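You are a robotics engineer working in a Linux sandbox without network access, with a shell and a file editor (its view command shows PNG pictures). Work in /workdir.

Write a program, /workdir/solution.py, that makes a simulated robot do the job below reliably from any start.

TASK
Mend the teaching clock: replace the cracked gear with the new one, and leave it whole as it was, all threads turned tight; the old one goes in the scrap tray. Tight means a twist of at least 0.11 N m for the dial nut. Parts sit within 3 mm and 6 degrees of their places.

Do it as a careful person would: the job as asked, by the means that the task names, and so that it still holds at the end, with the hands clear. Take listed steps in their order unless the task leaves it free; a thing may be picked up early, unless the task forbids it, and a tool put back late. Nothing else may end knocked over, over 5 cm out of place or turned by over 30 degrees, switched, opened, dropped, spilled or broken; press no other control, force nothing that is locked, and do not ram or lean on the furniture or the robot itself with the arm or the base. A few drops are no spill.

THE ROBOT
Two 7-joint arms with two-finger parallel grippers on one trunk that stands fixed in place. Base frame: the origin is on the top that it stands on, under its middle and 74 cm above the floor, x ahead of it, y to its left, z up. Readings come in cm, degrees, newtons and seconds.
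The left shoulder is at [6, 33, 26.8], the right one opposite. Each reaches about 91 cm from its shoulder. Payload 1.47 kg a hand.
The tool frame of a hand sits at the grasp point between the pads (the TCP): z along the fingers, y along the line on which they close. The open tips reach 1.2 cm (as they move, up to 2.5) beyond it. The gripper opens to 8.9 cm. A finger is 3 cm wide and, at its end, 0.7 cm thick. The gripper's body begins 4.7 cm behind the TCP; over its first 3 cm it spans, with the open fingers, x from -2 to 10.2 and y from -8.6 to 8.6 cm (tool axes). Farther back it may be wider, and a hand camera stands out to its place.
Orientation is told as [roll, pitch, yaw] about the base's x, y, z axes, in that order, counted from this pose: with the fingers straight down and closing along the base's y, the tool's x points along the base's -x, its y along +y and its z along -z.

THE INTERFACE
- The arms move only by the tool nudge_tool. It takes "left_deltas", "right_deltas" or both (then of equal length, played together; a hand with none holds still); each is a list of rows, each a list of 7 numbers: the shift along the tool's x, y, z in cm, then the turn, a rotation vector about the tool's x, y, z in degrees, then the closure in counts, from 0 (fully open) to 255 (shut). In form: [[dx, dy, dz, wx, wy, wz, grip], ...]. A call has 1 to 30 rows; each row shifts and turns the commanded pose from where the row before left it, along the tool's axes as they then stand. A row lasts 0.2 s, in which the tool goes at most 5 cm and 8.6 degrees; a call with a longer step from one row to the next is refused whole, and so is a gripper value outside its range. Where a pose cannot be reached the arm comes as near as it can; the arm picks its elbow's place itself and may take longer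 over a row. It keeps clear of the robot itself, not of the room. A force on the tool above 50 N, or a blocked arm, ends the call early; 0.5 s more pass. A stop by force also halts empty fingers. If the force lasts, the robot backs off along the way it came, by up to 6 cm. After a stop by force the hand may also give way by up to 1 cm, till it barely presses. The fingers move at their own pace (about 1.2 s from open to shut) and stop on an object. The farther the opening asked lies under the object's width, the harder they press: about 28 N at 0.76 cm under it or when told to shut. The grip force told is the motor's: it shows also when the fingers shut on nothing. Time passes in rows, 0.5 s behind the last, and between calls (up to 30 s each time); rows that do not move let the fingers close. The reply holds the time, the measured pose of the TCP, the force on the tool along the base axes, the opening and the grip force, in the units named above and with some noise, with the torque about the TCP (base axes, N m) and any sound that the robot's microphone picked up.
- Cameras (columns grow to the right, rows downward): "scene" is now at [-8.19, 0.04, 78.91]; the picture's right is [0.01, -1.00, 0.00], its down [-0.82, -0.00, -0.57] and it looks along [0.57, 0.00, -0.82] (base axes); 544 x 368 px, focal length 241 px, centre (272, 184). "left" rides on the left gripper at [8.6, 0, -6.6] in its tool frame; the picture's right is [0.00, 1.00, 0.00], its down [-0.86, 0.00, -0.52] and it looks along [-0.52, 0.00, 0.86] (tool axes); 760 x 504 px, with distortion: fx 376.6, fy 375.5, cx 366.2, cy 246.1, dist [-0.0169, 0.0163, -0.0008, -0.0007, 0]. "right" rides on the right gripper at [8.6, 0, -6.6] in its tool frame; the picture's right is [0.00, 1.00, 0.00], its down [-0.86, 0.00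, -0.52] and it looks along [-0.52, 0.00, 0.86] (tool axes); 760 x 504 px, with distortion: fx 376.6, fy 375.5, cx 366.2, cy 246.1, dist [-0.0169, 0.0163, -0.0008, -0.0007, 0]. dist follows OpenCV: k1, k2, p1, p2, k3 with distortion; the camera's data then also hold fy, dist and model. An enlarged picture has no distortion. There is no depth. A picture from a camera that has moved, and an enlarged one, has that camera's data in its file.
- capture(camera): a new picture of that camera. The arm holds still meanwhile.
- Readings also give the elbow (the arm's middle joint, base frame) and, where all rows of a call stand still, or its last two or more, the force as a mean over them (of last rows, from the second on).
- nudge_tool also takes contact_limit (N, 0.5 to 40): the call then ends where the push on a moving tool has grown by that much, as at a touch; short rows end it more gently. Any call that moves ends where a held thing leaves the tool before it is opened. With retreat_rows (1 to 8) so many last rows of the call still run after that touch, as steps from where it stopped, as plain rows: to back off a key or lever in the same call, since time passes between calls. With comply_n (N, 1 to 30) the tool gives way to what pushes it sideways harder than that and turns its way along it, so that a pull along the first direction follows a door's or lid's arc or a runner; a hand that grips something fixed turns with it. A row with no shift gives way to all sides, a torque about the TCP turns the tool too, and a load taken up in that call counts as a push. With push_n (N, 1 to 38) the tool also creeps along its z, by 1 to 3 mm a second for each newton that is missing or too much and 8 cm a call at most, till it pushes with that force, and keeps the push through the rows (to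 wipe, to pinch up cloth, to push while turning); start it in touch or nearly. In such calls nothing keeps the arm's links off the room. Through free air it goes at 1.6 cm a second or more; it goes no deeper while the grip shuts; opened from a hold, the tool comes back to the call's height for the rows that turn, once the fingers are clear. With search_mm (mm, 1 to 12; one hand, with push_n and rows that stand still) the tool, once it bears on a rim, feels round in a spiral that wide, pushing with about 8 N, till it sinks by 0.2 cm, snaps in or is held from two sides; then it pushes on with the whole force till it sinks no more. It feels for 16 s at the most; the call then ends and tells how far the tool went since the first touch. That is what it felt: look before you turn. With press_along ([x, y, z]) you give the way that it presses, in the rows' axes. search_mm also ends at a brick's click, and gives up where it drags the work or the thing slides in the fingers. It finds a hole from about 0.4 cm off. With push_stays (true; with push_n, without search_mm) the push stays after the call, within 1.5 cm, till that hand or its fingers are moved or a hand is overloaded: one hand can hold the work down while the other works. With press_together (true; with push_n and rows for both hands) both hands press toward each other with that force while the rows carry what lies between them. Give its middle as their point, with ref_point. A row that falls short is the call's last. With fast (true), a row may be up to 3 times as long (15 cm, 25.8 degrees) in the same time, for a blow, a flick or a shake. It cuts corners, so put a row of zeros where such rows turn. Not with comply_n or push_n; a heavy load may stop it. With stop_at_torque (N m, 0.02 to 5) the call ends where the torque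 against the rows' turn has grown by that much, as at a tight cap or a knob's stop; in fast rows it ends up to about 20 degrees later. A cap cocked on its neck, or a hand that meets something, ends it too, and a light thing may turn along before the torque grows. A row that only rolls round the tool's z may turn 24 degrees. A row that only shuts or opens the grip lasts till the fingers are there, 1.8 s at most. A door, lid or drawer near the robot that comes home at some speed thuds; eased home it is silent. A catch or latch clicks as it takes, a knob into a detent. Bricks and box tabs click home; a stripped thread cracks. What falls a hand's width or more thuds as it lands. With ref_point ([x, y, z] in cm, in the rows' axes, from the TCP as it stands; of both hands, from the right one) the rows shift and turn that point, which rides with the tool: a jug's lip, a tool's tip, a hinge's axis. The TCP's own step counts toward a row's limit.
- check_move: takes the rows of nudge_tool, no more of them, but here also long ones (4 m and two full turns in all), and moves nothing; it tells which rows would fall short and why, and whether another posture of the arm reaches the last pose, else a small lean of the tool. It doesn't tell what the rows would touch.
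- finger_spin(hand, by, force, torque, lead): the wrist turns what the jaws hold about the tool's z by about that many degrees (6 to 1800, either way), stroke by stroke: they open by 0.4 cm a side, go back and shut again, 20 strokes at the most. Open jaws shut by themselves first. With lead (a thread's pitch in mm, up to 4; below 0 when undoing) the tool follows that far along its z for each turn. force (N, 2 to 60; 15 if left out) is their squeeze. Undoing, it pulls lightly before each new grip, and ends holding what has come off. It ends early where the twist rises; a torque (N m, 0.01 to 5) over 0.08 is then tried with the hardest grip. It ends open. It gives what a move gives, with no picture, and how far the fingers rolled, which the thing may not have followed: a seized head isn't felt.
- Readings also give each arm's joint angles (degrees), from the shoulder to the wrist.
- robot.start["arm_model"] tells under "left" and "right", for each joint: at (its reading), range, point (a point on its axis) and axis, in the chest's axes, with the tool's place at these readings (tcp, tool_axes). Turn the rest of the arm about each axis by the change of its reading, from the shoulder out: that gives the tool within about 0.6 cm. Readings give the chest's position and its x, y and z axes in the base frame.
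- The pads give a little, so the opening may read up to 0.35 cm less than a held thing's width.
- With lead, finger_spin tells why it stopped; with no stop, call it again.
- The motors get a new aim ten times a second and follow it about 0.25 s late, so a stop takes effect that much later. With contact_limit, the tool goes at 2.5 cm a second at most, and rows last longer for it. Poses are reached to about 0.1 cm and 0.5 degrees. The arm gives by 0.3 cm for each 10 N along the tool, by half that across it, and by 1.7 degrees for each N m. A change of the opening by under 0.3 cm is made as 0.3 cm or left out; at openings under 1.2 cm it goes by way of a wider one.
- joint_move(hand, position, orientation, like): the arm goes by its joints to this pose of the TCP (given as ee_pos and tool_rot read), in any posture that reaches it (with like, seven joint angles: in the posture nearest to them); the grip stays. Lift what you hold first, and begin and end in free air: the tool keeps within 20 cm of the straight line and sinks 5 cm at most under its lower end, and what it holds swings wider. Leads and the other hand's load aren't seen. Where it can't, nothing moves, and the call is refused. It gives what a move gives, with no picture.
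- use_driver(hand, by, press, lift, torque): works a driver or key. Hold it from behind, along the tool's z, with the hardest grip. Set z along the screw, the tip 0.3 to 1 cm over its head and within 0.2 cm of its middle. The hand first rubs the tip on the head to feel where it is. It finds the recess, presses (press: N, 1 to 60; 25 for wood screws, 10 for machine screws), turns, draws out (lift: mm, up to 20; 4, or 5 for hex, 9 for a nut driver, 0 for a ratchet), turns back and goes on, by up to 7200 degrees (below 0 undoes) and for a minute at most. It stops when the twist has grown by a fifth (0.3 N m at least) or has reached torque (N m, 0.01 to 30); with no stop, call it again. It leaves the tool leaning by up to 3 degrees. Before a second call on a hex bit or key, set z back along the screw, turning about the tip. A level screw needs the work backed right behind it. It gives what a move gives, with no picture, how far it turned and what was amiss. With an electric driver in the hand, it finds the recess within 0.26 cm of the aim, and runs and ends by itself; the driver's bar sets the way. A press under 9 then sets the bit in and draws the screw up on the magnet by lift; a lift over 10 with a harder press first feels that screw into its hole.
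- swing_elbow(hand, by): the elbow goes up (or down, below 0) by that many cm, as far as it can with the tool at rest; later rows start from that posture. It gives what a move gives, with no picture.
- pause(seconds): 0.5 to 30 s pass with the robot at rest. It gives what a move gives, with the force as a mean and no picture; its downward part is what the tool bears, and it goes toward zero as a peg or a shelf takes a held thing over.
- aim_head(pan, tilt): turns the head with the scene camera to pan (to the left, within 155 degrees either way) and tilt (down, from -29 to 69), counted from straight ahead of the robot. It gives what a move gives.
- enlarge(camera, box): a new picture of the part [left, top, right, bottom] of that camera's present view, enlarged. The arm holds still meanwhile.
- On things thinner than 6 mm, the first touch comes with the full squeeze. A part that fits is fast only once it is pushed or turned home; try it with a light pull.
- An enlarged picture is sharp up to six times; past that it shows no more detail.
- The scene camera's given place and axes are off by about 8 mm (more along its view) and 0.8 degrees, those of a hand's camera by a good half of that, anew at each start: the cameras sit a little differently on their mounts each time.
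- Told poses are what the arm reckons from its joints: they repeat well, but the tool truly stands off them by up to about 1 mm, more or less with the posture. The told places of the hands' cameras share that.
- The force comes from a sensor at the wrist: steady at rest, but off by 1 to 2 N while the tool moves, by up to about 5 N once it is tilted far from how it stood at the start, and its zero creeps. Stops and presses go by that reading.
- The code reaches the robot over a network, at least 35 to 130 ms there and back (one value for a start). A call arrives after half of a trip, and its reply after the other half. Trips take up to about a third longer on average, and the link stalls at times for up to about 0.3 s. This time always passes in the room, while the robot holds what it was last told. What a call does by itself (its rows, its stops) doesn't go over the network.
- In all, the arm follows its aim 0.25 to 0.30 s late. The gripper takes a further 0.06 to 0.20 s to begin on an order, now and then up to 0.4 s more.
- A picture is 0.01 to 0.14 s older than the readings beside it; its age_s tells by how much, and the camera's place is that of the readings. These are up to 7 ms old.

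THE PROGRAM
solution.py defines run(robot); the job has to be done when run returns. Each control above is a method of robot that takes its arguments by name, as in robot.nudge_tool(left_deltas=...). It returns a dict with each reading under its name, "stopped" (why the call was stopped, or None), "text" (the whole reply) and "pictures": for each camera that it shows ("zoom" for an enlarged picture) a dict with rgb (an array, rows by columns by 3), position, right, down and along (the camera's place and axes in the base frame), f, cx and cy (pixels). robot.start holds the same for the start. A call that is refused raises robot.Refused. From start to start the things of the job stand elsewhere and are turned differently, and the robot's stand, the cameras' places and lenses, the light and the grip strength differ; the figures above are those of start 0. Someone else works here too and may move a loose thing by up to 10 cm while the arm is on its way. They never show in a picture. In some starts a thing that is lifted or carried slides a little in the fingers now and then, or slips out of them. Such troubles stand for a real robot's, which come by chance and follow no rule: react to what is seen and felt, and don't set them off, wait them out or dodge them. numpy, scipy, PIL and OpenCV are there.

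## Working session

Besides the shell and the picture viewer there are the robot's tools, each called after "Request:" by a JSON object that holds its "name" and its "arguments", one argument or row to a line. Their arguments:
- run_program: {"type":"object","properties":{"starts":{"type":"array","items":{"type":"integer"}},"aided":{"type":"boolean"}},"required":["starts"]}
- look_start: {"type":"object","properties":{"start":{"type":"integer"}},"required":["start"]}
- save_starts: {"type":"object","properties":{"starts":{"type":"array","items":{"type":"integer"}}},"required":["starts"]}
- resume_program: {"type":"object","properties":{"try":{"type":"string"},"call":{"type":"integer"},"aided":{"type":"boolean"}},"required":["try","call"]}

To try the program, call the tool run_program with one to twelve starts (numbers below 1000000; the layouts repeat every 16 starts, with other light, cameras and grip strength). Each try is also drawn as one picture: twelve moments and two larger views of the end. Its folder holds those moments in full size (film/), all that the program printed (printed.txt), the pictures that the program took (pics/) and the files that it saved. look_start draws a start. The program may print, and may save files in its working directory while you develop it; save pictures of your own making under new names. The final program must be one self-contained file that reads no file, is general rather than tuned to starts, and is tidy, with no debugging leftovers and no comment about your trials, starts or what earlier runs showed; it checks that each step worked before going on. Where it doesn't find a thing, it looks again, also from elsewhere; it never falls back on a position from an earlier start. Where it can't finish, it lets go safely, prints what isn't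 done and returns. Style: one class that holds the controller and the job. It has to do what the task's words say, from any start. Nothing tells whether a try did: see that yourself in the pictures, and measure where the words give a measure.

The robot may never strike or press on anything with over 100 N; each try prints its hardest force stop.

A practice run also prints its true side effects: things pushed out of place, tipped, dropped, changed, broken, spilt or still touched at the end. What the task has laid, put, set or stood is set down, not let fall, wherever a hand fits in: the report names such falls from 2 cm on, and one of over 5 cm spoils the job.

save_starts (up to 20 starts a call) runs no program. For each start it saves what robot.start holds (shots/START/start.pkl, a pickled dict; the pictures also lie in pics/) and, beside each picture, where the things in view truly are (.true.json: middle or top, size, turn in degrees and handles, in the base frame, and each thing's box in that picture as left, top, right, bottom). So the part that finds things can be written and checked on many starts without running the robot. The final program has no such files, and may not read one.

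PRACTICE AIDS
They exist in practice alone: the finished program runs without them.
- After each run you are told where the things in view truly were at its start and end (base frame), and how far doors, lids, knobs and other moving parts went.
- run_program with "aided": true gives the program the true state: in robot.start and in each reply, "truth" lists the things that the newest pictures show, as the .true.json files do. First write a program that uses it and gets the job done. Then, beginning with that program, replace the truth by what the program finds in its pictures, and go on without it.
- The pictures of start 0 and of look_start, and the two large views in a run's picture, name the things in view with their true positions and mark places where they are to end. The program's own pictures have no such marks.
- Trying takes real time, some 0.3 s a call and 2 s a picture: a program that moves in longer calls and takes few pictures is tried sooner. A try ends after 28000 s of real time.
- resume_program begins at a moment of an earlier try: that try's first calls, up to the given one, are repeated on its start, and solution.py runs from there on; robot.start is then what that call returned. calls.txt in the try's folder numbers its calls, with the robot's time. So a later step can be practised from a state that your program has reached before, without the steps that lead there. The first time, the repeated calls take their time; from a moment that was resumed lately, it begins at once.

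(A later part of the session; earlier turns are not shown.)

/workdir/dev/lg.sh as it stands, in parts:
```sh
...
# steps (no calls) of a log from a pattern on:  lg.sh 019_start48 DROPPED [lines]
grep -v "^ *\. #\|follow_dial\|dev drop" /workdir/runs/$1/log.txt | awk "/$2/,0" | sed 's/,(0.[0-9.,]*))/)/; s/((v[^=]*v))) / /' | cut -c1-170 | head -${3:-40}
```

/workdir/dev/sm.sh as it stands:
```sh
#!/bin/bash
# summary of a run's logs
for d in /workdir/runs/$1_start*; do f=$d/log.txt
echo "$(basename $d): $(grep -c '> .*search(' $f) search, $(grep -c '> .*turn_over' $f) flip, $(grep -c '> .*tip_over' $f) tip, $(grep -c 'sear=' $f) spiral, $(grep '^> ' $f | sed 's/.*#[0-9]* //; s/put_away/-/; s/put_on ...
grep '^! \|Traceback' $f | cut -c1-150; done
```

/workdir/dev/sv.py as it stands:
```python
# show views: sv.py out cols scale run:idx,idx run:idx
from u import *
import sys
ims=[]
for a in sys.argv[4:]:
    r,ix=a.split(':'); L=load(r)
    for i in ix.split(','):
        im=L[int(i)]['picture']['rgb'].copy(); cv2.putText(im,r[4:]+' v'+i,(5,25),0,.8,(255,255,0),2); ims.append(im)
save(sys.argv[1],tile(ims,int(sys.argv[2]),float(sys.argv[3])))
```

View /workdir/runs/029_start9/film.png

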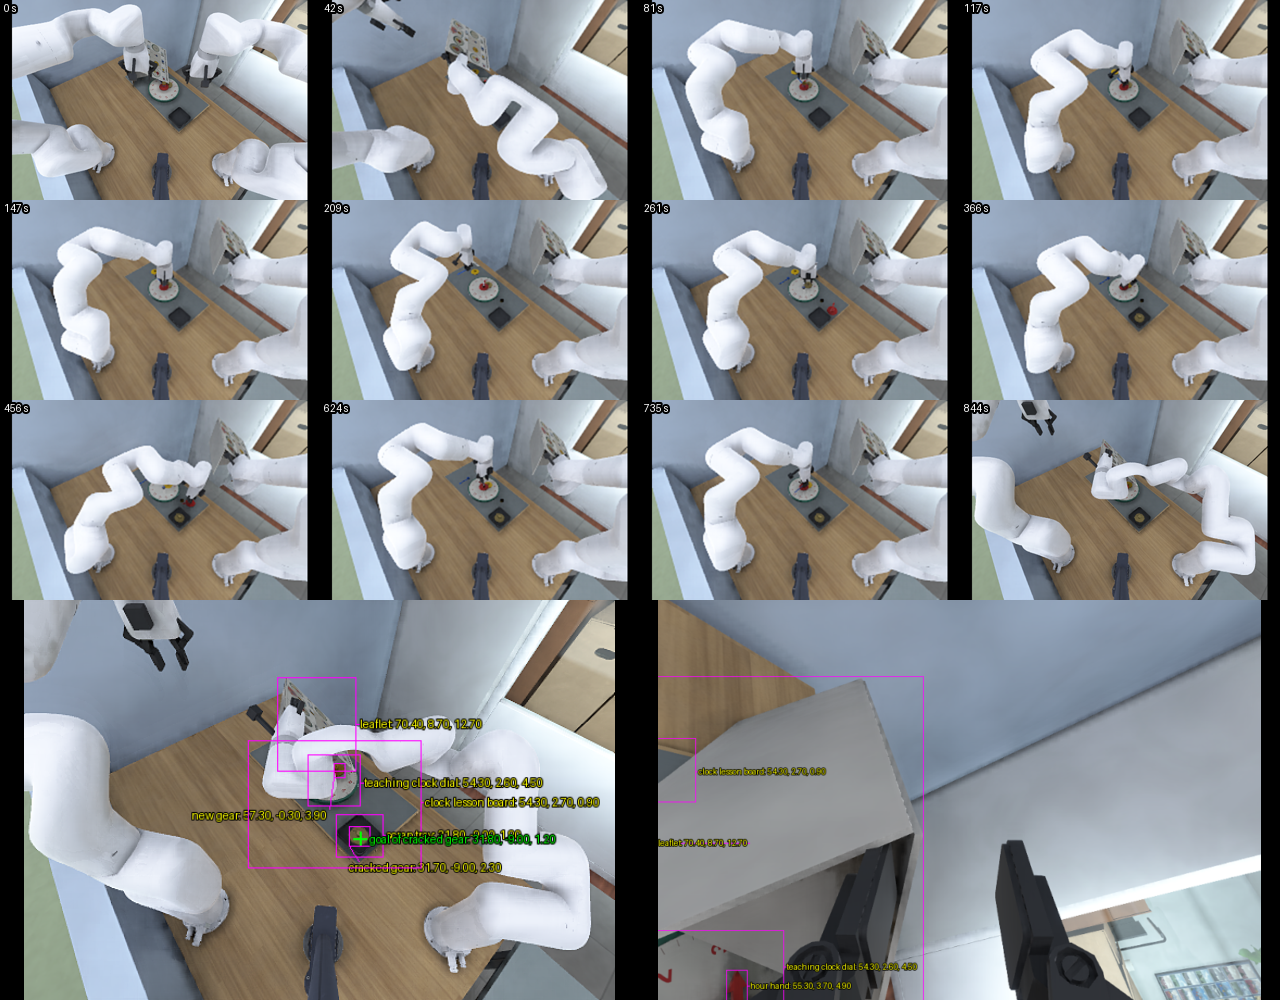

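View /workdir/runs/029_start11/film.png

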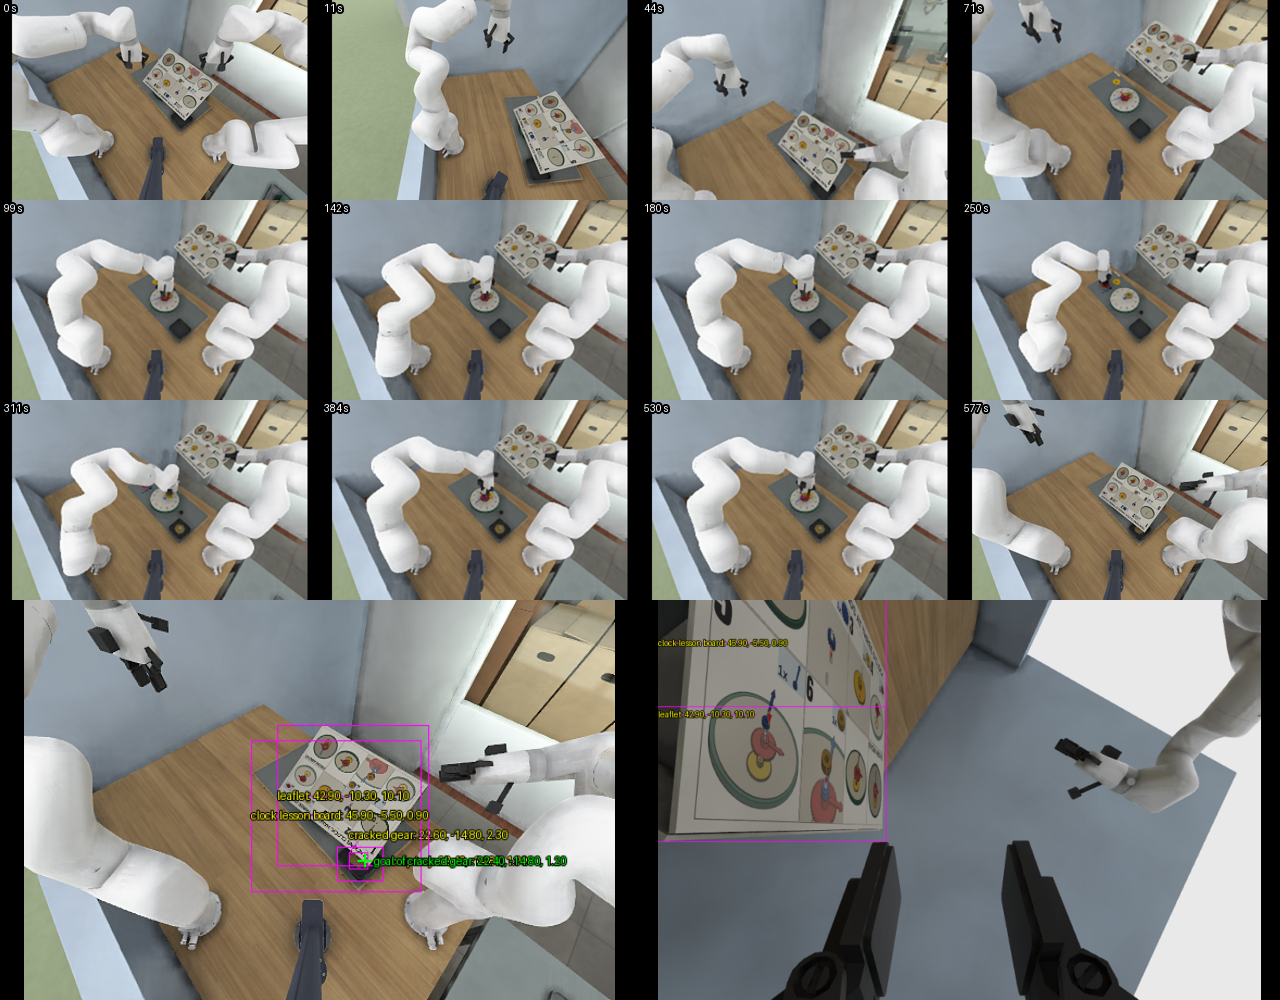

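```bash
cd /workdir; dev/sm.sh 029; head -60 runs/029_start9/log.txt | cut -c1-200; echo ...; tail -32 runs/029_start9/log.txt | cut -c1-200
```

```text
029_start11: 0 search, 0 flip, 0 tip, 2 spiral, -nut -minute -hour -cracked +new +hour +minute +nut withdraw  twist 0.290  wall 2554
029_start9: 0 search, 0 flip, 0 tip, 3 spiral, -nut -minute -hour -cracked +new +hour -hour +hour +minute -minute -hour +hour +minute +nut withdraw  twist 0.340  wall 3365
> t=0 #1 choose_arm()
 . #2 t=1.3 n3  <-24.59 0.52 42.01|180.0 0.1 134.2> roll 148 F[0.0, 0.0, 0.1] Mz -0.01 op 8.87 qr59,-22,-20,105,-7,95,-140  
 . #3 t=3.4 n6  <-29.01 -22.63 45.98|180.0 0.0 134.2> roll -180 F[0.0, -0.1, 0.5] Mz 0.00 op 8.87 qr78,-6,-73,80,-6,102,-176  
> t=3 #3 clear_leaflet()
 . #4 t=4.4 n2  <-4.78 19.80 36.03|180.0 0.0 134.2> roll -148 F[-0.1, 0.0, -0.2] Mz 0.00 op 8.87 ql44,-23,-10,117,-4,85,-144  
 . #5 t=7.6 n0  <6.16 13.78 41.98|179.9 -33.4 -77.2> roll -11 F[-0.4, -0.2, 0.3] Mz 0.03 op 8.87 ql18,-28,-1,126,10,51,-19  
 . #6 t=8.4 n1  <6.10 13.77 42.00|-179.9 -33.4 -77.4> roll -12 F[-0.3, -0.4, 0.3] Mz 0.05 op 8.87 ql18,-29,-1,126,10,51,-19  
 . #8 t=9.7 n3  <-2.70 11.78 42.00|-179.9 -33.4 -77.3> roll 0 F[-0.6, -0.2, 0.4] Mz 0.04 op 8.87 ql19,-32,10,127,8,50,-6  
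 . #10 t=10.9 n3  <-11.39 9.83 42.06|-179.9 -33.4 -77.3> roll 11 F[-0.3, 0.0, 0.1] Mz 0.02 op 8.87 ql19,-31,20,125,7,51,6  
 = fallen_leaflet((v2,v3,v4)) <22.94 -8.43 11.44|-148.2 2.1 -38.9>
 . #12 t=13.6 n1  <-11.39 9.83 42.05|-179.9 -33.4 -77.4> roll 11 F[-0.4, -0.2, 0.3] Mz 0.04 op 8.87 ql19,-31,20,125,7,51,6  
 . #13 t=15.9 n9  <23.37 28.34 45.90|180.0 -33.5 -77.4> roll -41 F[-0.5, -0.3, 0.2] Mz 0.05 op 8.87 ql18,-26,-29,112,11,66,-45  
 > t=16 #13 grip_leaflet(<22.94 -8.43 11.44|-148.2 2.1 -38.9>)
  . #14 t=21.4 n0  <6.32 11.87 31.39|95.5 -31.3 43.9> roll -38 F[0.0, -0.1, 0.5] Mz -0.01 op 8.87 qr123,52,-81,108,-66,25,66  
  . #15 t=23.0 n1  <6.31 11.86 31.38|95.5 -31.3 43.9> roll -38 F[0.1, 0.5, 0.6] Mz -0.09 op 4.03 qr123,52,-81,108,-66,25,66  
  . #16 t=30.3 n16 cont=6 <6.33 11.86 15.46|95.5 -31.3 43.9> roll -38 F[0.1, 0.4, 0.1] Mz -0.09 op 4.03 qr112,60,-62,106,-78,33,90  
  . #17 t=34.5 n18 cont=5 <11.46 7.14 14.86|95.6 -31.3 43.9> roll -34 F[-0.2, 0.5, 0.1] Mz -0.10 op 4.03 qr101,65,-61,95,-80,28,91  
  . #18 t=35.9 n1  <11.44 6.91 15.28|95.0 -31.0 43.9> roll -35 F[0.5, -0.1, 4.7] Mz -0.16 op 0.31 qr101,65,-61,96,-80,29,90  
 = grip_leaflet True
 > t=36 #18 carry_leaflet(<11.44 6.91 28.28|95.0 -31.0 43.9>)
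  . #19 t=41.8 n14 cont=10 <11.42 6.96 27.78|95.8 -31.5 43.9> roll -33 F[-0.2, 0.6, -2.6] Mz -0.11 op 0.31 qr104,50,-66,98,-80,28,76  
 = holding_place(<22.94 -8.43 11.44|-148.2 2.1 -38.9>) <-26.37 -35.87 28.28|95.0 -31.0 33.9>
 > t=42 #19 carry_leaflet(<-26.37 -35.87 28.28|95.0 -31.0 33.9>)
  . #20 t=55.2 n30 cont=10 <-8.24 -15.21 28.16|95.4 -31.6 38.5> roll -16 F[0.1, 0.4, -2.5] Mz -0.09 op 0.31 qr118,33,-93,133,-136,29,119  
  . #21 t=67.4 n28 cont=10 <-25.61 -34.86 28.20|95.2 -31.2 32.9> roll 5 F[0.2, 0.3, -2.4] Mz -0.07 op 0.31 qr169,6,-175,142,-175,41,119  
 > t=67 #21 choose_arm()
> t=67 #21 survey()
 . #22 t=69.2 n0  <-0.10 -0.04 34.97|-179.9 0.0 -77.1> roll 0 F[0.3, 0.0, 0.2] Mz 0.01 op 8.87 ql31,19,1,73,-0,88,0  
 . #24 t=73.0 n15  <10.01 -2.03 22.98|179.8 0.0 41.3> roll 110 F[0.3, 0.1, 0.3] Mz 0.00 op 4.09 ql34,29,-16,78,8,74,105  
 . #26 t=77.1 n17  <-9.98 -1.92 23.06|179.8 -0.3 -97.9> roll -10 F[0.0, -0.1, 0.0] Mz -0.01 op 4.09 ql34,19,9,92,-3,69,-8  
 . #28 t=80.8 n15  <-0.03 0.05 15.99|179.6 -0.1 138.0> roll -145 F[0.4, 0.1, -0.1] Mz 0.00 op 4.09 ql13,23,21,100,-10,59,-138  
 = calibrate((v5,v6,v7,v8)) True dial [54.28  2.64 45.49] mount [-0.   -0.01 -0.5   0.26 -0.1   0.43]
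 = find_tray((v5,v6,v7,v8)) [31.93 -9.04  1.2 ]
> t=81 #29 put_away(dial nut)
 > t=81 #29 unscrew()
  . #30 t=82.1 n1  <-0.03 -0.01 13.22|-179.9 -0.1 137.3> roll -145 F[0.2, -0.3, 0.1] Mz 0.00 op 4.09 ql14,26,21,100,-11,56,-138  
  = follow_dial(v9) None dial [54.27  2.69 45.46]
  = look_for(dial nut,v9,<0.00 0.00 7.20|0.0 0.0 0.0>,(0.04,0.04,0.40,1.50)) (<-0.02 -0.00 7.19|0.8 -1.2 0.4>,0.91)
  . #32 t=83.1 n1  <0.05 0.05 12.57|-179.9 -0.1 137.4> roll -145 F[0.1, -0.1, 0.0] Mz 0.00 op 4.09 ql14,26,21,101,-11,55,-138  
  . #33 t=85.0 n7 cont=6 <-0.01 -0.03 9.88|180.0 -0.1 137.3> roll -145 F[0.3, 0.0, 0.0] Mz 0.00 op 4.09 ql14,29,20,102,-12,51,-137  
  . #34 t=85.8 n1  <-0.00 -0.05 9.92|-179.9 -0.1 137.3> roll -145 F[0.4, -0.1, 0.1] Mz 0.00 op 4.09 ql14,29,20,102,-12,51,-137  
  . #35 t=86.6 n1  <-0.00 -0.05 9.92|-179.9 -0.1 137.3> roll -145 F[0.2, 0.0, 0.2] Mz 0.00 op 4.09 ql14,29,20,102,-12,51,-137  
  . #36 t=87.4 n1  <0.07 0.02 9.89|-179.9 -0.1 137.3> roll -145 F[0.2, 0.0, 0.1] Mz 0.00 op 4.09 ql14,29,20,102,-12,51,-137  
  . #37 t=88.8 n1  <-0.01 -0.04 9.91|-179.9 -0.1 137.3> roll -145 F[0.3, -0.9, 0.4] Mz 0.00 op 2.79 ql14,29,20,102,-12,51,-137  
  . #38 t=92.8 n13  <0.00 -0.00 9.99|179.8 -0.2 67.5> roll 145 F[0.4, -0.8, 0.0] Mz 0.03 op 2.60 ql59,31,-31,102,19,53,133  
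  . #39 t=93.8 n2  <0.00 -0.00 9.99|179.8 -0.2 67.5> roll 145 F[3.4, -2.1, -5.1] Mz 0.03 op 2.60 ql59,31,-31,102,19,53,133  
  = nut_is_free() False
  . #40 t=96.2 n1  <0.02 -0.00 9.90|179.8 -0.2 67.4> roll 145 F[0.3, 0.2, 0.1] Mz 0.00 op 4.00 ql59,31,-31,102,19,53,133  
  . #41 t=99.4 n13  <-0.02 -0.00 10.29|179.8 -0.1 137.2> roll -145 F[0.0, 0.0, -0.2] Mz 0.01 op 4.00 ql14,29,21,102,-13,52,-137  
  . #42 t=100.2 n1  <0.08 0.09 9.96|-179.8 0.4 137.5> roll -145 F[0.3, 0.2, 0.4] Mz 0.01 op 4.00 ql14,28,21,103,-13,50,-137  
  . #43 t=101.6 n1  <-0.01 -0.03 10.01|-179.6 0.5 137.4> roll -145 F[0.8, -2.6, 0.1] Mz 0.00 op 2.79 ql14,28,21,103,-13,50,-137  
  . #44 t=104.8 n13  <0.00 -0.03 10.10|179.8 0.3 67.6> roll 145 F[-0.2, -1.1, 0.5] Mz 0.02 op 2.79 ql58,30,-30,102,19,52,133  
  . #45 t=105.8 n2  <0.00 -0.03 10.10|179.8 0.3 67.7> roll 145 F[1.9, -2.1, -2.8] Mz 0.00 op 2.79 ql58,30,-30,102,19,52,133  
  = nut_is_free() False
  . #46 t=107.0 n1  <0.02 0.04 10.33|179.8 0.3 67.7> roll 145 F[0.0, -0.1, -0.1] Mz 0.00 op 4.00 ql58,30,-30,102,19,52,133  
  . #47 t=110.2 n13  <0.02 0.03 10.35|-179.9 0.4 137.2> roll -145 F[-0.2, 0.0, -0.1] Mz 0.00 op 4.00 ql16,28,19,103,-11,51,-138  
  . #48 t=111.0 n1  <0.00 0.01 10.03|-179.9 -0.1 137.7> roll -145 F[0.3, 0.0, 0.1] Mz 0.00 op 4.00 ql16,28,19,102,-11,51,-137  
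  . #49 t=112.3 n1  <-0.04 -0.02 10.09|-179.8 -0.1 137.7> roll -145 F[0.7, -2.3, 0.2] Mz -0.01 op 2.60 ql16,28,19,102,-11,51,-137  
  . #50 t=116.3 n13  <0.03 -0.02 10.16|180.0 0.0 67.7> roll 145 F[-0.3, -0.8, 0.2] Mz 0.02 op 2.60 ql58,30,-30,102,18,53,133  
  . #51 t=117.3 n2  <0.03 -0.02 10.16|180.0 0.0 67.7> roll 145 F[2.7, -2.1, -5.8] Mz 0.03 op 2.60 ql58,30,-30,102,18,53,133  
...
 . #537 t=793.8 n1  <0.02 0.02 10.00|180.0 0.0 -37.1> roll 41 F[-0.5, -0.2, 0.2] Mz 0.00 op 4.03 ql29,27,4,102,-2,51,42  
 . #538 t=794.8 n2  <-0.02 0.02 12.80|180.0 0.0 -37.1> roll 41 F[-0.4, 0.0, -0.4] Mz 0.00 op 4.03 ql29,25,4,101,-2,54,42  
 > t=795 #538 check_clock()
  = follow_dial(v99) None dial [54.24  2.59 45.51]
  = look_for(new gear,v99,<0.00 -4.20 2.80|0.0 0.0 0.0>,(0.04,0.04,0.40,1.50)) (<-0.05 -4.24 2.66|0.1 -2.7 0.1>,0.99)
  = look_for(hour hand,v99,<0.00 0.00 3.82|0.0 0.0 -0.4>,(0.04,0.04,0.40,1.50)) (<-0.05 0.04 3.78|-3.1 -1.7 -1.3>,0.96)
  = look_for(minute hand,v99,<0.00 0.00 5.98|-0.0 4.0 92.1>,(0.04,0.04,0.40,1.50)) (<-0.03 -0.03 6.00|-0.1 3.0 91.8>,0.62)
  = look_for(minute hand,v99,<0.00 0.00 6.78|-0.0 4.0 92.1>,(0.04,0.04,0.40,1.50)) (<-0.02 -0.04 6.02|0.0 3.1 91.8>,0.62)
  = look_for(minute hand,v99,<0.00 0.00 7.58|-0.0 4.0 92.1>,(0.04,0.04,0.40,1.50)) (<-0.01 -0.05 6.04|0.1 3.2 91.8>,0.63)
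  = look_for(minute hand,v99,<0.02 0.04 5.95|-0.1 5.1 92.1>,(0.04,0.04,0.40,1.50)) (<-0.03 -0.02 6.00|-0.1 3.1 91.8>,0.62)
  = look_for(minute hand,v99,<0.00 0.00 5.98|0.0 0.0 90.5>,(0.04,0.04,0.40,1.50)) (<-0.05 -0.03 5.97|-0.2 2.8 91.7>,0.62)
  = look_for(dial nut,v99,<0.00 0.00 7.20|0.0 0.0 0.0>,(0.04,0.04,0.40,1.50)) (<-0.00 -0.01 7.18|0.9 -0.6 -1.0>,0.92)
 = check_clock None misfits set()
 > t=795 #539 true_up(dial nut)
> t=795 #539 withdraw()
 . #540 t=797.9 n1  <0.03 -0.01 12.77|180.0 0.0 -37.1> roll 41 F[-0.5, -0.1, 0.0] Mz 0.01 op 4.56 ql29,25,4,101,-2,54,42  
 . #541 t=798.9 n2  <0.04 0.05 15.59|180.0 0.0 -37.1> roll 41 F[-0.4, -0.1, 0.0] Mz 0.01 op 4.56 ql29,23,4,99,-2,58,42  
 . #542 t=800.4 n4  <-1.46 6.91 28.05|180.0 -0.1 -37.1> roll 41 F[-0.5, -0.1, 0.2] Mz 0.02 op 4.56 ql28,4,4,103,-0,72,41  
 > t=800 #542 return_leaflet()
  . #543 t=801.8 n4  <-1.41 6.88 41.86|180.0 0.0 -37.1> roll 41 F[-0.6, -0.2, 0.0] Mz 0.02 op 4.56 ql28,8,5,76,-1,96,41  
  . #544 t=804.0 n8  <23.74 29.16 46.13|179.9 0.1 -37.1> roll -1 F[-0.7, -0.2, -0.3] Mz 0.00 op 4.56 ql6,-0,-15,78,0,102,-1  
  . #545 t=804.8 n1 cont=10 <-24.88 -34.27 28.17|95.2 -31.2 33.2> roll 5 F[-0.5, 0.8, -2.7] Mz -0.12 op 0.31 qr164,6,-170,142,-176,41,119  
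  . #546 t=817.4 n30 cont=10 <-5.12 -11.69 27.91|95.4 -31.5 39.2> roll -19 F[-0.1, 1.0, -2.9] Mz -0.15 op 0.31 qr154,-4,-118,135,-130,56,87  
  . #547 t=827.3 n26 cont=10 <9.86 5.40 27.88|95.3 -31.4 43.9> roll -33 F[-0.5, 0.9, -3.2] Mz -0.16 op 0.31 qr175,-82,-90,111,-167,104,35  
  . #548 t=829.5 n24 cont=4 <9.87 5.24 25.67|95.3 -31.4 43.9> roll -33 F[-0.4, 0.9, -3.2] Mz -0.15 op 0.31 qr175,-90,-89,112,-176,105,31  
  . #549 t=834.3 n30 cont=3 <10.04 5.48 22.98|95.4 -31.4 44.4> roll -32 F[-0.5, 0.7, -2.9] Mz -0.13 op 0.31 qr175,-90,-92,111,-176,104,34  
  . #550 t=836.7 n30 cont=3 <10.08 5.58 21.93|95.9 -31.3 44.7> roll -31 F[-0.1, 0.9, -3.0] Mz -0.15 op 0.31 qr175,-90,-93,112,-175,103,36  
  . #551 t=839.1 n13 cont=3 <10.15 5.67 20.87|95.9 -31.2 44.7> roll -31 F[-0.1, 0.9, -2.7] Mz -0.16 op 0.31 qr176,-90,-94,111,-176,103,37  
  . #552 t=841.3 n1  <10.16 5.66 20.86|95.9 -31.3 45.2> roll -30 F[-0.5, 1.0, -0.4] Mz -0.13 op 4.00 qr175,-90,-94,111,-176,102,37  
  . #553 t=842.9 n5  <5.88 9.22 21.24|95.9 -31.3 45.3> roll -33 F[-0.3, 1.0, -0.7] Mz -0.16 op 4.00 qr176,-90,-94,120,-175,111,37  
  . #554 t=844.3 n4  <5.87 9.20 32.11|95.9 -31.2 45.2> roll -33 F[-0.4, 0.8, -1.5] Mz -0.17 op 4.00 qr174,-68,-88,118,-152,106,42  
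wall 3365
```

```bash
cd /workdir; grep -n "put_on(hour" runs/029_start9/log.txt; awk '/put_on\(hour/,0' runs/029_start9/log.txt | grep -v "follow_dial" | cut -c1-175 | sed 's/,(0.[0-9.,]*))/)/; s/ q[lr].*  *$//' | head -120
```

```text
271:> t=317 #193 put_on(hour hand)
446:> t=450 #300 put_on(hour hand)
619:> t=597 #410 put_on(hour hand)
> t=317 #193 put_on(hour hand)
 > t=317 #193 approach(hour hand,<0.00 0.00 3.82|0.0 0.0 0.0>)
  . #194 t=318.6 n2  <-0.85 -2.65 13.16|179.8 -19.6 -60.1> roll 19 F[0.0, -0.1, 0.2] Mz 0.00 op 3.60
  . #195 t=321.1 n10  <-25.70 -2.50 13.21|179.4 0.9 1.1> roll 104 F[0.1, -0.3, 0.1] Mz -0.01 op 3.60
  . #196 t=324.4 n13 cont=6 <-25.86 -2.58 7.02|179.3 1.0 1.0> roll 104 F[0.3, -0.1, 0.3] Mz 0.00 op 3.60
  = look_for(hour hand,v35,<-25.85 -2.59 0.82|-0.6 0.8 1.1>) (<-25.88 -2.61 0.84|0.2 -1.2 2.7>,0.88)
 = approach grasp(r0 w2.2 (0, 0, 0.75) c0 o3.6 hold[0.  0.  3.3][180.   0.   0.])
 > t=324 #197 close_on(hour hand,grasp(r0 w2.2 (0, 0, 0.75) c0 o3.6 hold[0.  0.  3.3][180.   0.   0.]))
  . #198 t=325.3 n1  <-25.91 -2.65 6.57|-179.7 -1.6 2.6> roll 106 F[0.3, -0.1, 0.1] Mz -0.01 op 3.60
  . #199 t=327.4 n7 cont=5 <-26.09 -2.65 4.80|179.8 -1.6 2.5> roll 106 F[-0.3, 0.1, 1.6] Mz 0.00 op 3.60
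  . #200 t=328.2 n1  <-26.06 -2.66 4.82|-179.9 -1.2 2.5> roll 106 F[0.4, 0.3, 1.1] Mz 0.02 op 3.60
  . #201 t=329.2 n2  <-26.05 -2.65 7.61|-179.9 -1.2 2.5> roll 106 F[0.2, -0.1, -0.2] Mz 0.01 op 3.60
 = close_on False
 > t=329 #201 approach(hour hand,<0.00 0.00 3.82|0.0 0.0 0.0>)
  . #202 t=330.3 n2  <-26.03 -2.57 13.13|-179.8 -1.2 2.6> roll 106 F[0.1, 0.4, -0.2] Mz -0.01 op 3.60
  . #203 t=331.5 n3  <-24.29 -2.64 13.21|-179.6 18.7 2.8> roll 104 F[0.1, 0.1, 0.0] Mz 0.00 op 3.60
  . #204 t=334.7 n13 cont=6 <-24.18 -2.66 7.15|-179.8 19.0 2.8> roll 104 F[-0.2, 0.1, 0.4] Mz 0.01 op 3.60
  = look_for(hour hand,v36,<-25.88 -2.61 0.84|0.2 -1.2 2.7>) (<-25.89 -2.62 0.81|-0.1 -0.3 2.3>,0.89)
 = approach grasp(r0 w2.2 (0, 0, 0.75) c20 o3.6 hold[0.43 0.   3.74][180.  20.   0.])
 > t=335 #205 close_on(hour hand,grasp(r0 w2.2 (0, 0, 0.75) c20 o3.6 hold[0.43 0.   3.74][180.  20.   0.]))
  . #206 t=335.6 n1  <-24.15 -2.50 6.72|179.7 19.4 2.2> roll 104 F[0.0, 0.2, 0.3] Mz -0.01 op 3.60
  . #207 t=337.8 n7 cont=5 <-24.79 -2.54 5.20|179.7 19.6 2.3> roll 105 F[-0.1, 0.2, 0.1] Mz 0.00 op 3.60
  . #208 t=338.6 n1  <-24.78 -2.57 5.20|179.7 19.7 2.3> roll 105 F[-0.1, 0.0, 0.3] Mz 0.00 op 3.60
  . #209 t=339.7 n2  <-23.83 -2.46 7.81|179.7 19.7 2.4> roll 104 F[-0.1, 0.2, 0.4] Mz 0.00 op 3.60
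 = close_on False
 > t=340 #209 approach(hour hand,<0.00 0.00 3.82|0.0 0.0 0.0>)
  . #210 t=341.0 n2  <-23.78 -2.52 13.25|180.0 19.9 2.5> roll 104 F[-0.2, 0.2, 0.1] Mz 0.01 op 3.60
  . #211 t=342.6 n5  <-27.18 -2.68 13.16|179.7 -14.4 2.4> roll 107 F[0.1, -0.2, -0.1] Mz 0.00 op 3.60
  . #212 t=345.7 n13 cont=6 <-27.85 -2.70 7.02|179.9 -20.2 2.1> roll 107 F[0.4, -0.1, 0.0] Mz 0.02 op 3.60
  = look_for(hour hand,v37,<-25.89 -2.62 0.81|-0.1 -0.3 2.3>) (<-25.82 -2.60 0.82|-0.1 0.4 2.3>,0.89)
 = approach grasp(r0 w2.2 (0, 0, 0.75) c20 o3.6 hold[-0.43  0.    3.74][180. -20.   0.])
 > t=346 #213 close_on(hour hand,grasp(r0 w2.2 (0, 0, 0.75) c20 o3.6 hold[-0.43  0.    3.74][180. -20.   0.]))
  . #214 t=346.7 n1  <-27.44 -2.62 6.90|179.8 -19.5 2.2> roll 107 F[0.3, -0.5, 0.2] Mz 0.02 op 3.60
  . #215 t=348.7 n7 cont=5 <-26.64 -2.60 4.43|179.8 -19.5 2.2> roll 106 F[0.3, -0.1, 0.7] Mz 0.02 op 3.60
  . #216 t=350.1 n1  <-26.74 -2.65 4.62|179.7 -19.5 2.7> roll 107 F[-1.3, 0.7, 5.0] Mz 0.03 op 2.11
 = close_on True
 > t=350 #216 lift()
  . #217 t=351.4 n4 cont=7 <-26.62 -2.59 5.68|179.8 -19.5 2.7> roll 107 F[0.5, -0.2, 0.2] Mz 0.02 op 2.11
  . #218 t=352.6 n3  <-26.66 -2.60 12.04|179.9 -19.7 2.6> roll 107 F[0.4, -0.3, 0.2] Mz 0.02 op 2.11
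 > t=353 #218 slide_on(hour hand)
  . #219 t=353.4 n1  <-26.68 -2.60 11.98|179.9 -19.7 2.6> roll 107 F[0.4, -0.4, 0.0] Mz 0.03 op 2.11
  . #220 t=355.8 n9  <-0.94 -0.13 13.15|-179.9 -19.7 -0.2> roll 79 F[0.0, -0.4, -0.1] Mz 0.02 op 2.11
  > t=356 #220 line_up(arr)
   = check_hold() (v38,True) hold [-0.48 -0.    3.87] [  0.4 -20.2   3.7] at <-0.08 -0.12 9.34|1.1 0.5 -3.6>
   . #223 t=357.4 n1  <-0.83 -0.01 12.87|178.7 -20.3 3.6> roll 82 F[0.3, -0.4, 0.0] Mz 0.03 op 2.11
   . #224 t=358.2 n1  <-0.92 0.06 12.29|178.7 -20.3 4.1> roll 82 F[0.4, -0.1, 0.1] Mz 0.02 op 2.11
   = check_hold() (v40,True) hold [-0.5   0.01  3.86] [ -0.2 -18.6   2.4] at <-0.04 0.02 8.50|-1.0 -1.7 1.3>
   . #227 t=359.7 n1  <-0.76 0.00 12.43|-179.9 -18.3 2.4> roll 81 F[0.5, 0.1, 0.1] Mz 0.01 op 2.11
  = line_up True
  . #228 t=366.3 n30 cont=4 <-0.76 -0.01 7.72|-179.9 -18.3 2.4> roll 81 F[0.2, -0.4, 0.2] Mz 0.02 op 2.11
  . #229 t=367.5 n2 cont=4 <-0.77 -0.02 7.70|-179.9 -18.3 2.4> roll 81 F[0.3, -0.2, 0.8] Mz 0.03 op 2.11
 = slide_on True
 . #230 t=368.7 n1  <-0.78 -0.03 7.69|-179.6 -18.6 2.3> roll 81 F[0.3, -0.1, 0.2] Mz 0.02 op 3.44
 . #231 t=369.7 n2  <-1.62 -0.04 10.38|-179.6 -18.7 2.3> roll 82 F[0.5, -0.3, 0.3] Mz 0.03 op 3.44
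 > t=370 #231 check_clock()
  = look_for(new gear,v42,<0.00 -4.20 2.80|0.0 0.0 0.0>) (<-0.02 -4.24 2.81|1.2 -2.5 0.5>,0.98)
  = look_for(hour hand,v42,<0.00 0.00 3.82|0.0 0.0 -0.0>) (<-0.02 0.03 3.76|0.7 0.1 -9.2>,0.86)
 = check_clock None misfits {'hour hand'}
 > t=370 #232 true_up(hour hand)
  > t=370 #232 approach(hour hand,<0.00 0.00 3.82|0.0 0.0 0.0>)
   . #233 t=371.7 n1  <-1.52 -0.02 13.17|-179.9 -18.5 2.4> roll 82 F[0.3, -0.1, 0.3] Mz 0.02 op 3.72
   . #234 t=373.2 n4  <-0.05 -0.08 13.23|-179.0 0.0 -9.2> roll 69 F[0.3, -0.1, 0.2] Mz 0.00 op 3.72
   . #235 t=375.2 n7 cont=6 <-0.06 -0.07 9.85|-179.4 0.2 -9.1> roll 69 F[0.3, 0.0, 0.5] Mz 0.02 op 3.72
   = look_for(hour hand,v43,<0.00 0.00 3.82|0.0 0.0 -9.2>) (<-0.03 0.04 3.81|-0.8 -2.1 -11.5>,0.86)
  = approach grasp(r0 w2.2 (0, 0, 0.75) c0 o3.6 hold[0.  0.  3.3][180.   0.   0.])
  > t=375 #236 close_on(hour hand,grasp(r0 w2.2 (0, 0, 0.75) c0 o3.6 hold[0.  0.  3.3][180.   0.   0.]))
   . #237 t=376.5 n1  <-0.23 0.19 9.50|179.2 -2.3 -11.9> roll 66 F[0.3, -0.1, 0.3] Mz 0.01 op 3.72
   . #238 t=378.3 n6 cont=5 <-0.20 0.19 7.07|179.3 -2.3 -11.3> roll 67 F[0.3, -0.3, 0.2] Mz 0.01 op 3.72
   . #239 t=379.4 n1  <-0.17 0.13 7.12|178.7 -2.1 -11.3> roll 66 F[2.4, -1.1, 0.7] Mz 0.00 op 2.05
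  = close_on True
  . #240 t=380.4 n2  <-0.21 0.06 7.08|179.0 -2.3 -0.0> roll 78 F[1.9, -1.8, 0.3] Mz 0.00 op 2.05
  . #241 t=381.6 n1  <-0.21 0.06 7.07|179.0 -2.3 0.1> roll 78 F[0.3, 0.2, 0.3] Mz -0.01 op 3.35
  . #242 t=382.6 n2  <-0.29 0.17 9.88|179.0 -2.3 0.1> roll 78 F[0.4, 0.0, 0.1] Mz 0.00 op 3.35
  > t=383 #242 check_clock()
   = look_for(new gear,v44,<0.00 -4.20 2.80|0.0 0.0 0.0>) (<-0.00 -4.24 2.86|2.2 -2.6 1.0>,0.98)
   = look_for(hour hand,v44,<0.00 0.00 3.82|0.0 0.0 -11.5>) (<-0.05 0.03 3.83|1.1 -0.9 -22.1>,0.96)
  = check_clock None misfits {'hour hand'}
  > t=383 #243 approach(hour hand,<0.00 0.00 3.82|0.0 0.0 0.0>)
   . #244 t=384.0 n2  <-0.26 0.17 13.25|179.0 -2.3 0.0> roll 78 F[0.3, 0.0, 0.1] Mz 0.00 op 3.63
   . #245 t=385.2 n3  <-0.26 0.02 13.15|-178.8 -0.7 -22.0> roll 56 F[0.3, -0.1, 0.5] Mz 0.01 op 3.63
   . #246 t=387.2 n7 cont=6 <-0.11 -0.07 9.94|-178.9 -1.2 -22.4> roll 56 F[0.4, 0.1, 0.5] Mz 0.00 op 3.63
   = look_for(hour hand,v45,<0.00 0.00 3.82|0.0 0.0 -22.1>) (<-0.06 0.06 3.81|-0.7 -1.4 -23.1>,0.96)
  = approach grasp(r0 w2.2 (0, 0, 0.75) c0 o3.6 hold[0.  0.  3.3][180.   0.   0.])
  > t=387 #247 close_on(hour hand,grasp(r0 w2.2 (0, 0, 0.75) c0 o3.6 hold[0.  0.  3.3][180.   0.   0.]))
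   . #248 t=388.1 n1  <-0.16 0.18 9.54|179.2 -1.2 -22.8> roll 55 F[0.3, 0.0, 0.5] Mz 0.00 op 3.69
   . #249 t=390.1 n7 cont=5 <-0.14 0.15 7.05|179.3 -1.2 -23.3> roll 54 F[0.1, 0.1, 0.3] Mz 0.01 op 3.63
   . #250 t=391.5 n1  <-0.12 0.13 7.07|179.3 -1.2 -23.3> roll 54 F[0.1, 0.0, 0.2] Mz 0.00 op 2.20
  = close_on True
  . #251 t=392.7 n3  <-0.11 0.08 7.06|179.1 -1.1 0.1> roll 78 F[0.5, -0.6, 0.6] Mz 0.02 op 2.20
  . #252 t=393.9 n1  <-0.11 0.08 7.05|179.1 -1.2 -0.2> roll 78 F[0.1, -0.2, 0.3] Mz 0.01 op 3.47
  . #253 t=394.9 n2  <-0.18 0.18 9.83|179.1 -1.2 -0.2> roll 78 F[-0.2, 0.0, 0.3] Mz -0.01 op 3.47
  > t=395 #253 check_clock()
   = look_for(new gear,v46,<0.00 -4.20 2.80|0.0 0.0 0.0>) (<0.00 -4.24 2.90|2.9 -2.2 2.2>,0.98)
   = look_for(hour hand,v46,<0.00 0.00 3.82|0.0 0.0 -23.1>) (<-0.02 0.05 3.86|1.7 -1.7 -39.6>,0.92)
  = check_clock None misfits {'hour hand'}
  > t=395 #254 approach(hour hand,<0.00 0.00 3.82|0.0 0.0 0.0>)
   . #255 t=396.5 n2  <-0.21 0.12 13.18|179.1 -1.2 -0.3> roll 78 F[0.0, -0.1, 0.1] Mz -0.02 op 3.47
   . #256 t=398.1 n5  <-0.24 0.05 13.23|-178.2 -1.7 -39.4> roll 39 F[-0.2, -0.1, 0.3] Mz 0.00 op 3.47
   . #257 t=400.1 n7 cont=6 <-0.27 -0.00 9.88|-178.2 -1.7 -39.2> roll 39 F[0.1, -0.1, 0.3] Mz 0.01 op 3.47
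   = look_for(hour hand,v47,<0.00 0.00 3.82|0.0 0.0 -39.7>) (<0.00 0.06 3.92|-0.6 -3.5 -44.7>,0.89)
  = approach grasp(r0 w2.2 (0, 0, 0.75) c0 o3.6 hold[0.  0.  3.3][180.   0.   0.])
  > t=400 #258 close_on(hour hand,grasp(r0 w2.2 (0, 0, 0.75) c0 o3.6 hold[0.  0.  3.3][180.   0.   0.]))
   . #259 t=401.2 n2  <-0.30 0.39 9.69|179.1 -3.4 -45.0> roll 33 F[0.2, -0.4, 0.6] Mz 0.00 op 3.47
   . #260 t=403.2 n7 cont=5 <-0.03 0.23 7.22|179.5 -3.7 -44.7> roll 33 F[0.3, -0.1, 0.3] Mz 0.00 op 3.47
   . #261 t=404.6 n1  <-0.10 0.27 7.20|179.4 -3.7 -44.8> roll 33 F[-1.1, -2.4, 0.5] Mz 0.00 op 2.05
  = close_on True
  . #262 t=406.4 n6  <-0.23 0.07 7.21|179.2 -3.7 0.2> roll 78 F[0.2, -3.3, 0.0] Mz -0.01 op 2.05
  . #263 t=407.6 n1  <-0.16 0.13 7.22|179.6 -4.0 -0.3> roll 78 F[0.1, -0.1, 0.3] Mz 0.01 op 3.35
  . #264 t=408.6 n2  <-0.40 0.15 10.05|179.6 -4.0 -0.3> roll 78 F[0.1, 0.0, 0.3] Mz 0.01 op 3.35
  > t=409 #264 check_clock()
   = look_for(new gear,v48,<0.00 -4.20 2.80|0.0 0.0 0.0>) (<0.01 -4.24 2.88|2.3 -2.4 2.5>,0.98)
   = look_for(hour hand,v48,<0.00 0.00 3.82|0.0 0.0 -44.6>) (<-0.02 0.03 3.86|2.3 -1.3 -45.0>,0.92)
  = check_clock None misfits {'hour hand'}
  > t=409 #265 approach(hour hand,<0.00 0.00 3.82|0.0 0.0 0.0>)
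   . #266 t=409.9 n2  <-0.35 0.20 13.16|179.6 -4.0 -0.2> roll 78 F[0.2, -0.2, -0.3] Mz 0.01 op 3.69
   . #267 t=411.7 n6  <-0.33 -0.14 13.27|-178.0 -1.0 -45.0> roll 33 F[0.1, 0.1, 0.3] Mz -0.01 op 3.69
   . #268 t=413.7 n7 cont=6 <-0.33 0.08 9.91|-177.4 -1.4 -44.9> roll 33 F[-0.3, -0.6, 0.2] Mz 0.01 op 3.69
   = look_for(hour hand,v49,<0.00 0.00 3.82|0.0 0.0 -45.1>) (<-0.00 0.07 3.89|-0.1 -3.0 -50.2>,0.92)
  = approach grasp(r0 w2.2 (0, 0, 0.75) c0 o3.6 hold[0.  0.  3.3][180.   0.   0.])
  > t=414 #269 close_on(hour hand,grasp(r0 w2.2 (0, 0, 0.75) c0 o3.6 hold[0.  0.  3.3][180.   0.   0.]))
```

```bash
cd /workdir; grep -n "#199 \|#207 \|#215 " runs/029_start9/log.txt | cut -c1-220; grep "STOP" runs/029_start9/log.txt | cut -c1-200 | head -40; grep "look_for(hour hand.*<0.00 0.00 3.82" runs/029_start9/log.txt | sed 's/,<0.00.*)) (/ /' | tr '\n' ' '; echo; grep "look_for(hour hand.*<0.00 0.00 3.82" runs/029_start11/log.txt | sed 's/,<0.00.*)) (/ /' | tr '\n' ' '; sed -n '199,200p;207p' runs/029_start9/calls.txt | cut -c1-400
```

```text
280:  . #199 t=327.4 n7 cont=5 <-26.09 -2.65 4.80|179.8 -1.6 2.5> roll 106 F[-0.3, 0.1, 1.6] Mz 0.00 op 3.60 ql67,38,-11,95,7,48,102 STOP the force on the tool changed by as mu 
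292:  . #207 t=337.8 n7 cont=5 <-24.79 -2.54 5.20|179.7 19.6 2.3> roll 105 F[-0.1, 0.2, 0.1] Mz 0.00 op 3.60 ql53,35,-2,100,29,45,78 STOP the force on the tool changed by as mu 
304:  . #215 t=348.7 n7 cont=5 <-26.64 -2.60 4.43|179.8 -19.5 2.2> roll 106 F[0.3, -0.1, 0.7] Mz 0.02 op 3.60 ql75,44,-14,86,-10,58,118  
   . #91 t=184.7 n6 cont=3 <-15.92 -3.08 3.58|179.7 -3.9 57.3> roll 151 F[0.7, 0.1, 0.0] Mz 0.02 op 2.79 ql68,41,-23,94,16,52,142 STOP the force on the tool changed by as mu 
  . #122 t=227.8 n7 cont=5 <-0.07 -0.05 7.70|179.4 -2.4 0.4> roll 78 F[-0.4, 0.4, 2.1] Mz 0.00 op 3.47 ql49,30,-18,104,9,46,73 STOP the force on the tool changed by as mu 
   . #140 t=251.0 n10 cont=3 <-26.74 -2.42 4.54|178.6 -20.6 -2.4> roll 101 F[0.3, 0.0, 0.1] Mz 0.01 op 2.17 ql79,43,-17,90,-10,55,114 STOP the force on the tool changed by as mu 
   . #159 t=275.8 n9 cont=3 <-24.38 8.33 4.31|178.9 -2.4 -44.8> roll 60 F[-0.3, 0.2, 0.9] Mz 0.01 op 1.55 ql61,20,-2,126,-2,32,62 STOP the force on the tool changed by as mu 
  . #180 t=300.5 n14 cont=4 <-0.27 -3.51 7.80|178.7 -18.5 -59.7> roll 19 F[-0.3, -0.3, 0.0] Mz 0.01 op 1.61 ql42,27,-9,114,-4,22,24 STOP the force on the tool changed by as mu 
  . #188 t=306.6 n14 cont=4 <-0.32 -3.53 7.83|179.9 -18.6 -60.0> roll 19 F[-0.4, 0.0, 0.0] Mz 0.00 op 1.61 ql44,27,-10,114,-5,22,25 STOP the force on the tool changed by as mu 
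  . #189 t=313.7 n3 push=7sear=3 <-0.38 -3.43 6.42|179.8 -19.7 -60.0> roll 19 F[0.0, -0.3, 1.3] Mz 0.01 op 1.61 ql44,29,-10,115,-6,18,26 STOP it sank and bears again, or is held fr 
  . #190 t=314.9 n2 cont=4 <-0.38 -3.43 6.42|179.8 -19.6 -60.0> roll 19 F[-0.4, 0.0, 1.0] Mz 0.01 op 1.61 ql44,29,-10,115,-6,18,26 STOP the force on the tool changed by as mu 
  . #199 t=327.4 n7 cont=5 <-26.09 -2.65 4.80|179.8 -1.6 2.5> roll 106 F[-0.3, 0.1, 1.6] Mz 0.00 op 3.60 ql67,38,-11,95,7,48,102 STOP the force on the tool changed by as mu 
  . #207 t=337.8 n7 cont=5 <-24.79 -2.54 5.20|179.7 19.6 2.3> roll 105 F[-0.1, 0.2, 0.1] Mz 0.00 op 3.60 ql53,35,-2,100,29,45,78 STOP the force on the tool changed by as mu 
  . #229 t=367.5 n2 cont=4 <-0.77 -0.02 7.70|-179.9 -18.3 2.4> roll 81 F[0.3, -0.2, 0.8] Mz 0.03 op 2.11 ql58,31,-22,106,-10,45,94 STOP the force on the tool changed by as mu 
   . #272 t=417.8 n6 cont=5 <0.02 0.14 7.79|-179.8 -3.2 -50.2> roll 28 F[0.6, 0.5, 1.5] Mz 0.01 op 3.69 ql43,28,-12,107,6,43,24 STOP the force on the tool changed by as mu 
   . #289 t=439.2 n7 cont=5 <-26.40 -2.05 5.61|-179.4 -18.3 -9.3> roll 95 F[0.0, 0.1, -0.2] Mz 0.01 op 2.05 ql76,40,-15,92,-11,54,107 STOP the force on the tool changed by as mu 
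   . #297 t=448.0 n11 cont=3 <-21.43 -6.17 4.83|179.2 -15.1 -2.8> roll 96 F[0.1, 0.0, 0.4] Mz 0.01 op 2.05 ql68,45,-14,85,-6,54,104 STOP the force on the tool changed by as mu 
  . #306 t=458.8 n6 cont=5 <-20.91 -6.33 4.78|-179.8 -1.5 4.8> roll 103 F[-0.1, 0.1, 1.3] Mz 0.00 op 3.69 ql61,43,-10,86,7,52,99 STOP the force on the tool changed by as mu 
  . #314 t=469.1 n6 cont=5 <-19.76 -6.22 5.17|-179.5 19.2 7.4> roll 104 F[-0.6, 0.2, 1.1] Mz 0.00 op 3.69 ql47,40,-1,91,27,49,81 STOP the force on the tool changed by as mu 
  . #339 t=501.3 n2 cont=4 <-0.88 -0.04 7.79|179.9 -17.8 0.4> roll 79 F[0.0, -0.6, 1.3] Mz 0.00 op 2.05 ql55,30,-19,106,-12,44,94 STOP the force on the tool changed by as mu 
  . #359 t=527.4 n19 cont=4 <0.11 -0.18 11.01|179.9 -0.2 -89.6> roll -12 F[-0.6, 0.0, 0.6] Mz 0.01 op 2.20 ql29,27,4,102,-2,52,-11 STOP the force on the tool changed by as mu 
  . #368 t=534.8 n18 cont=4 <0.03 -0.07 10.88|-179.3 -0.8 -89.6> roll -12 F[0.0, -0.2, 0.3] Mz 0.01 op 2.20 ql29,26,4,103,-3,50,-10 STOP the force on the tool changed by as mu 
  . #369 t=543.4 n3 push=7sear=3 <-0.05 0.01 8.77|-178.7 -1.5 -89.3> roll -12 F[0.2, -0.3, 1.1] Mz 0.01 op 2.20 ql29,27,4,105,-4,46,-9 STOP it sank and bears again, or is held fr 
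   . #407 t=594.7 n11 cont=3 <-25.99 -2.07 4.34|-179.1 -4.0 -22.3> roll 81 F[-0.8, 0.2, 0.7] Mz 0.01 op 2.05 ql60,37,-1,96,-5,47,86 STOP the force on the tool changed by as mu 
  . #426 t=620.8 n2 cont=4 <-0.02 0.02 7.10|-179.8 0.2 0.1> roll 78 F[0.0, -0.1, 1.1] Mz 0.01 op 2.20 ql39,30,-8,103,6,47,74 STOP the force on the tool changed by as mu 
  . #447 t=645.6 n18 cont=4 <0.15 -0.11 10.97|179.2 -0.1 -89.4> roll -12 F[-0.5, 0.0, 0.7] Mz 0.00 op 2.20 ql25,27,8,102,-4,52,-10 STOP the force on the tool changed by as mu 
  . #456 t=653.2 n18 cont=4 <0.32 -0.31 11.07|177.1 -0.8 -89.2> roll -12 F[-0.3, -0.1, 1.0] Mz 0.01 op 2.20 ql23,27,9,101,-1,52,-12 STOP the force on the tool changed by as mu 
  . #457 t=660.4 n3 push=7sear=3 <0.09 0.07 8.70|178.4 -1.8 -88.7> roll -11 F[-0.1, 0.0, 1.8] Mz 0.00 op 2.20 ql24,28,8,105,-3,46,-10 STOP it sank and bears again, or is held fr 
  . #483 t=690.7 n10 cont=4 <-0.05 -0.15 10.76|-179.6 -2.4 67.7> roll 145 F[-0.1, -0.1, 0.5] Mz 0.00 op 2.60 ql46,29,-16,98,8,56,141 STOP the force on the tool changed by as mu 
  . #520 t=774.6 n29 stop=0.07 <0.02 0.03 10.06|179.9 0.0 -30.7> roll 47 F[-0.6, -0.5, 0.2] Mz -0.08 op 2.79 ql30,27,3,102,-2,50,48 STOP the torque grew by the amount asked; t 
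  = look_for(hour hand,v18 <-0.02 -0.01 3.86|0.1 -2.2 0.2>,0.86)   = look_for(hour hand,v19 <-0.01 0.02 3.80|0.4 -0.5 6.9>,0.86)   = look_for(hour hand,v42 <-0.02 0.03 3.76|0.7 0.1 -9.2>,0.86)    = look_for(hour hand,v43 <-0.03 0.04 3.81|-0.8 -2.1 -11.5>,0.86)    = look_for(hour hand,v44 <-0.05 0.03 3.83|1.1 -0.9 -22.1>,0.96)    = look_for(hour hand,v45 <-0.06 0.06 3.81|-0.7 -1.4 -23.1>,0.96)    = look_for(hour hand,v46 <-0.02 0.05 3.86|1.7 -1.7 -39.6>,0.92)    = look_for(hour hand,v47 <0.00 0.06 3.92|-0.6 -3.5 -44.7>,0.89)    = look_for(hour hand,v48 <-0.02 0.03 3.86|2.3 -1.3 -45.0>,0.92)    = look_for(hour hand,v49 <-0.00 0.07 3.89|-0.1 -3.0 -50.2>,0.92)   = look_for(hour hand,v50 <-0.05 -0.02 3.77|-1.1 -0.7 -52.3>,0.91)   = look_for(hour hand,v63 <-0.04 -0.02 3.68|0.3 0.9 0.3>,0.86)   = look_for(hour hand,v71 <0.02 -0.00 3.83|-3.9 1.5 17.6>,0.83)   = look_for(hour hand,v76 <0.00 -0.04 3.86|-0.3 -1.7 26.8>,0.86)   = look_for(hour hand,v85 <-0.04 0.02 3.81|-0.4 -0.9 -0.1>,0.96)   = look_for(hour hand,v93 <-0.02 0.04 3.79|-3.4 0.4 -0.4>,0.91)   = look_for(hour hand,v99 <-0.05 0.04 3.78|-3.1 -1.7 -1.3>,0.96) 
  = look_for(hour hand,v22 <-0.02 -0.05 3.79|0.8 -1.2 -5.7>,0.95)   = look_for(hour hand,v43 <-0.04 0.03 3.78|0.2 -1.4 1.8>,0.95)   = look_for(hour hand,v51 <-0.01 0.09 3.74|-3.6 -0.0 0.5>,0.91)   = look_for(hour hand,v57 <-0.03 0.10 3.69|-3.7 -1.6 0.0>,0.96) 199 327.4 s nudge_tool
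200 328.2 s nudge_tool
207 337.8 s nudge_tool
```

```bash
cd /workdir/dev; export OMP_NUM_THREADS=1; python sv.py c.png 3 0.7 029_start9:35,42,44,46,48,49
```

```text
(no output)
```

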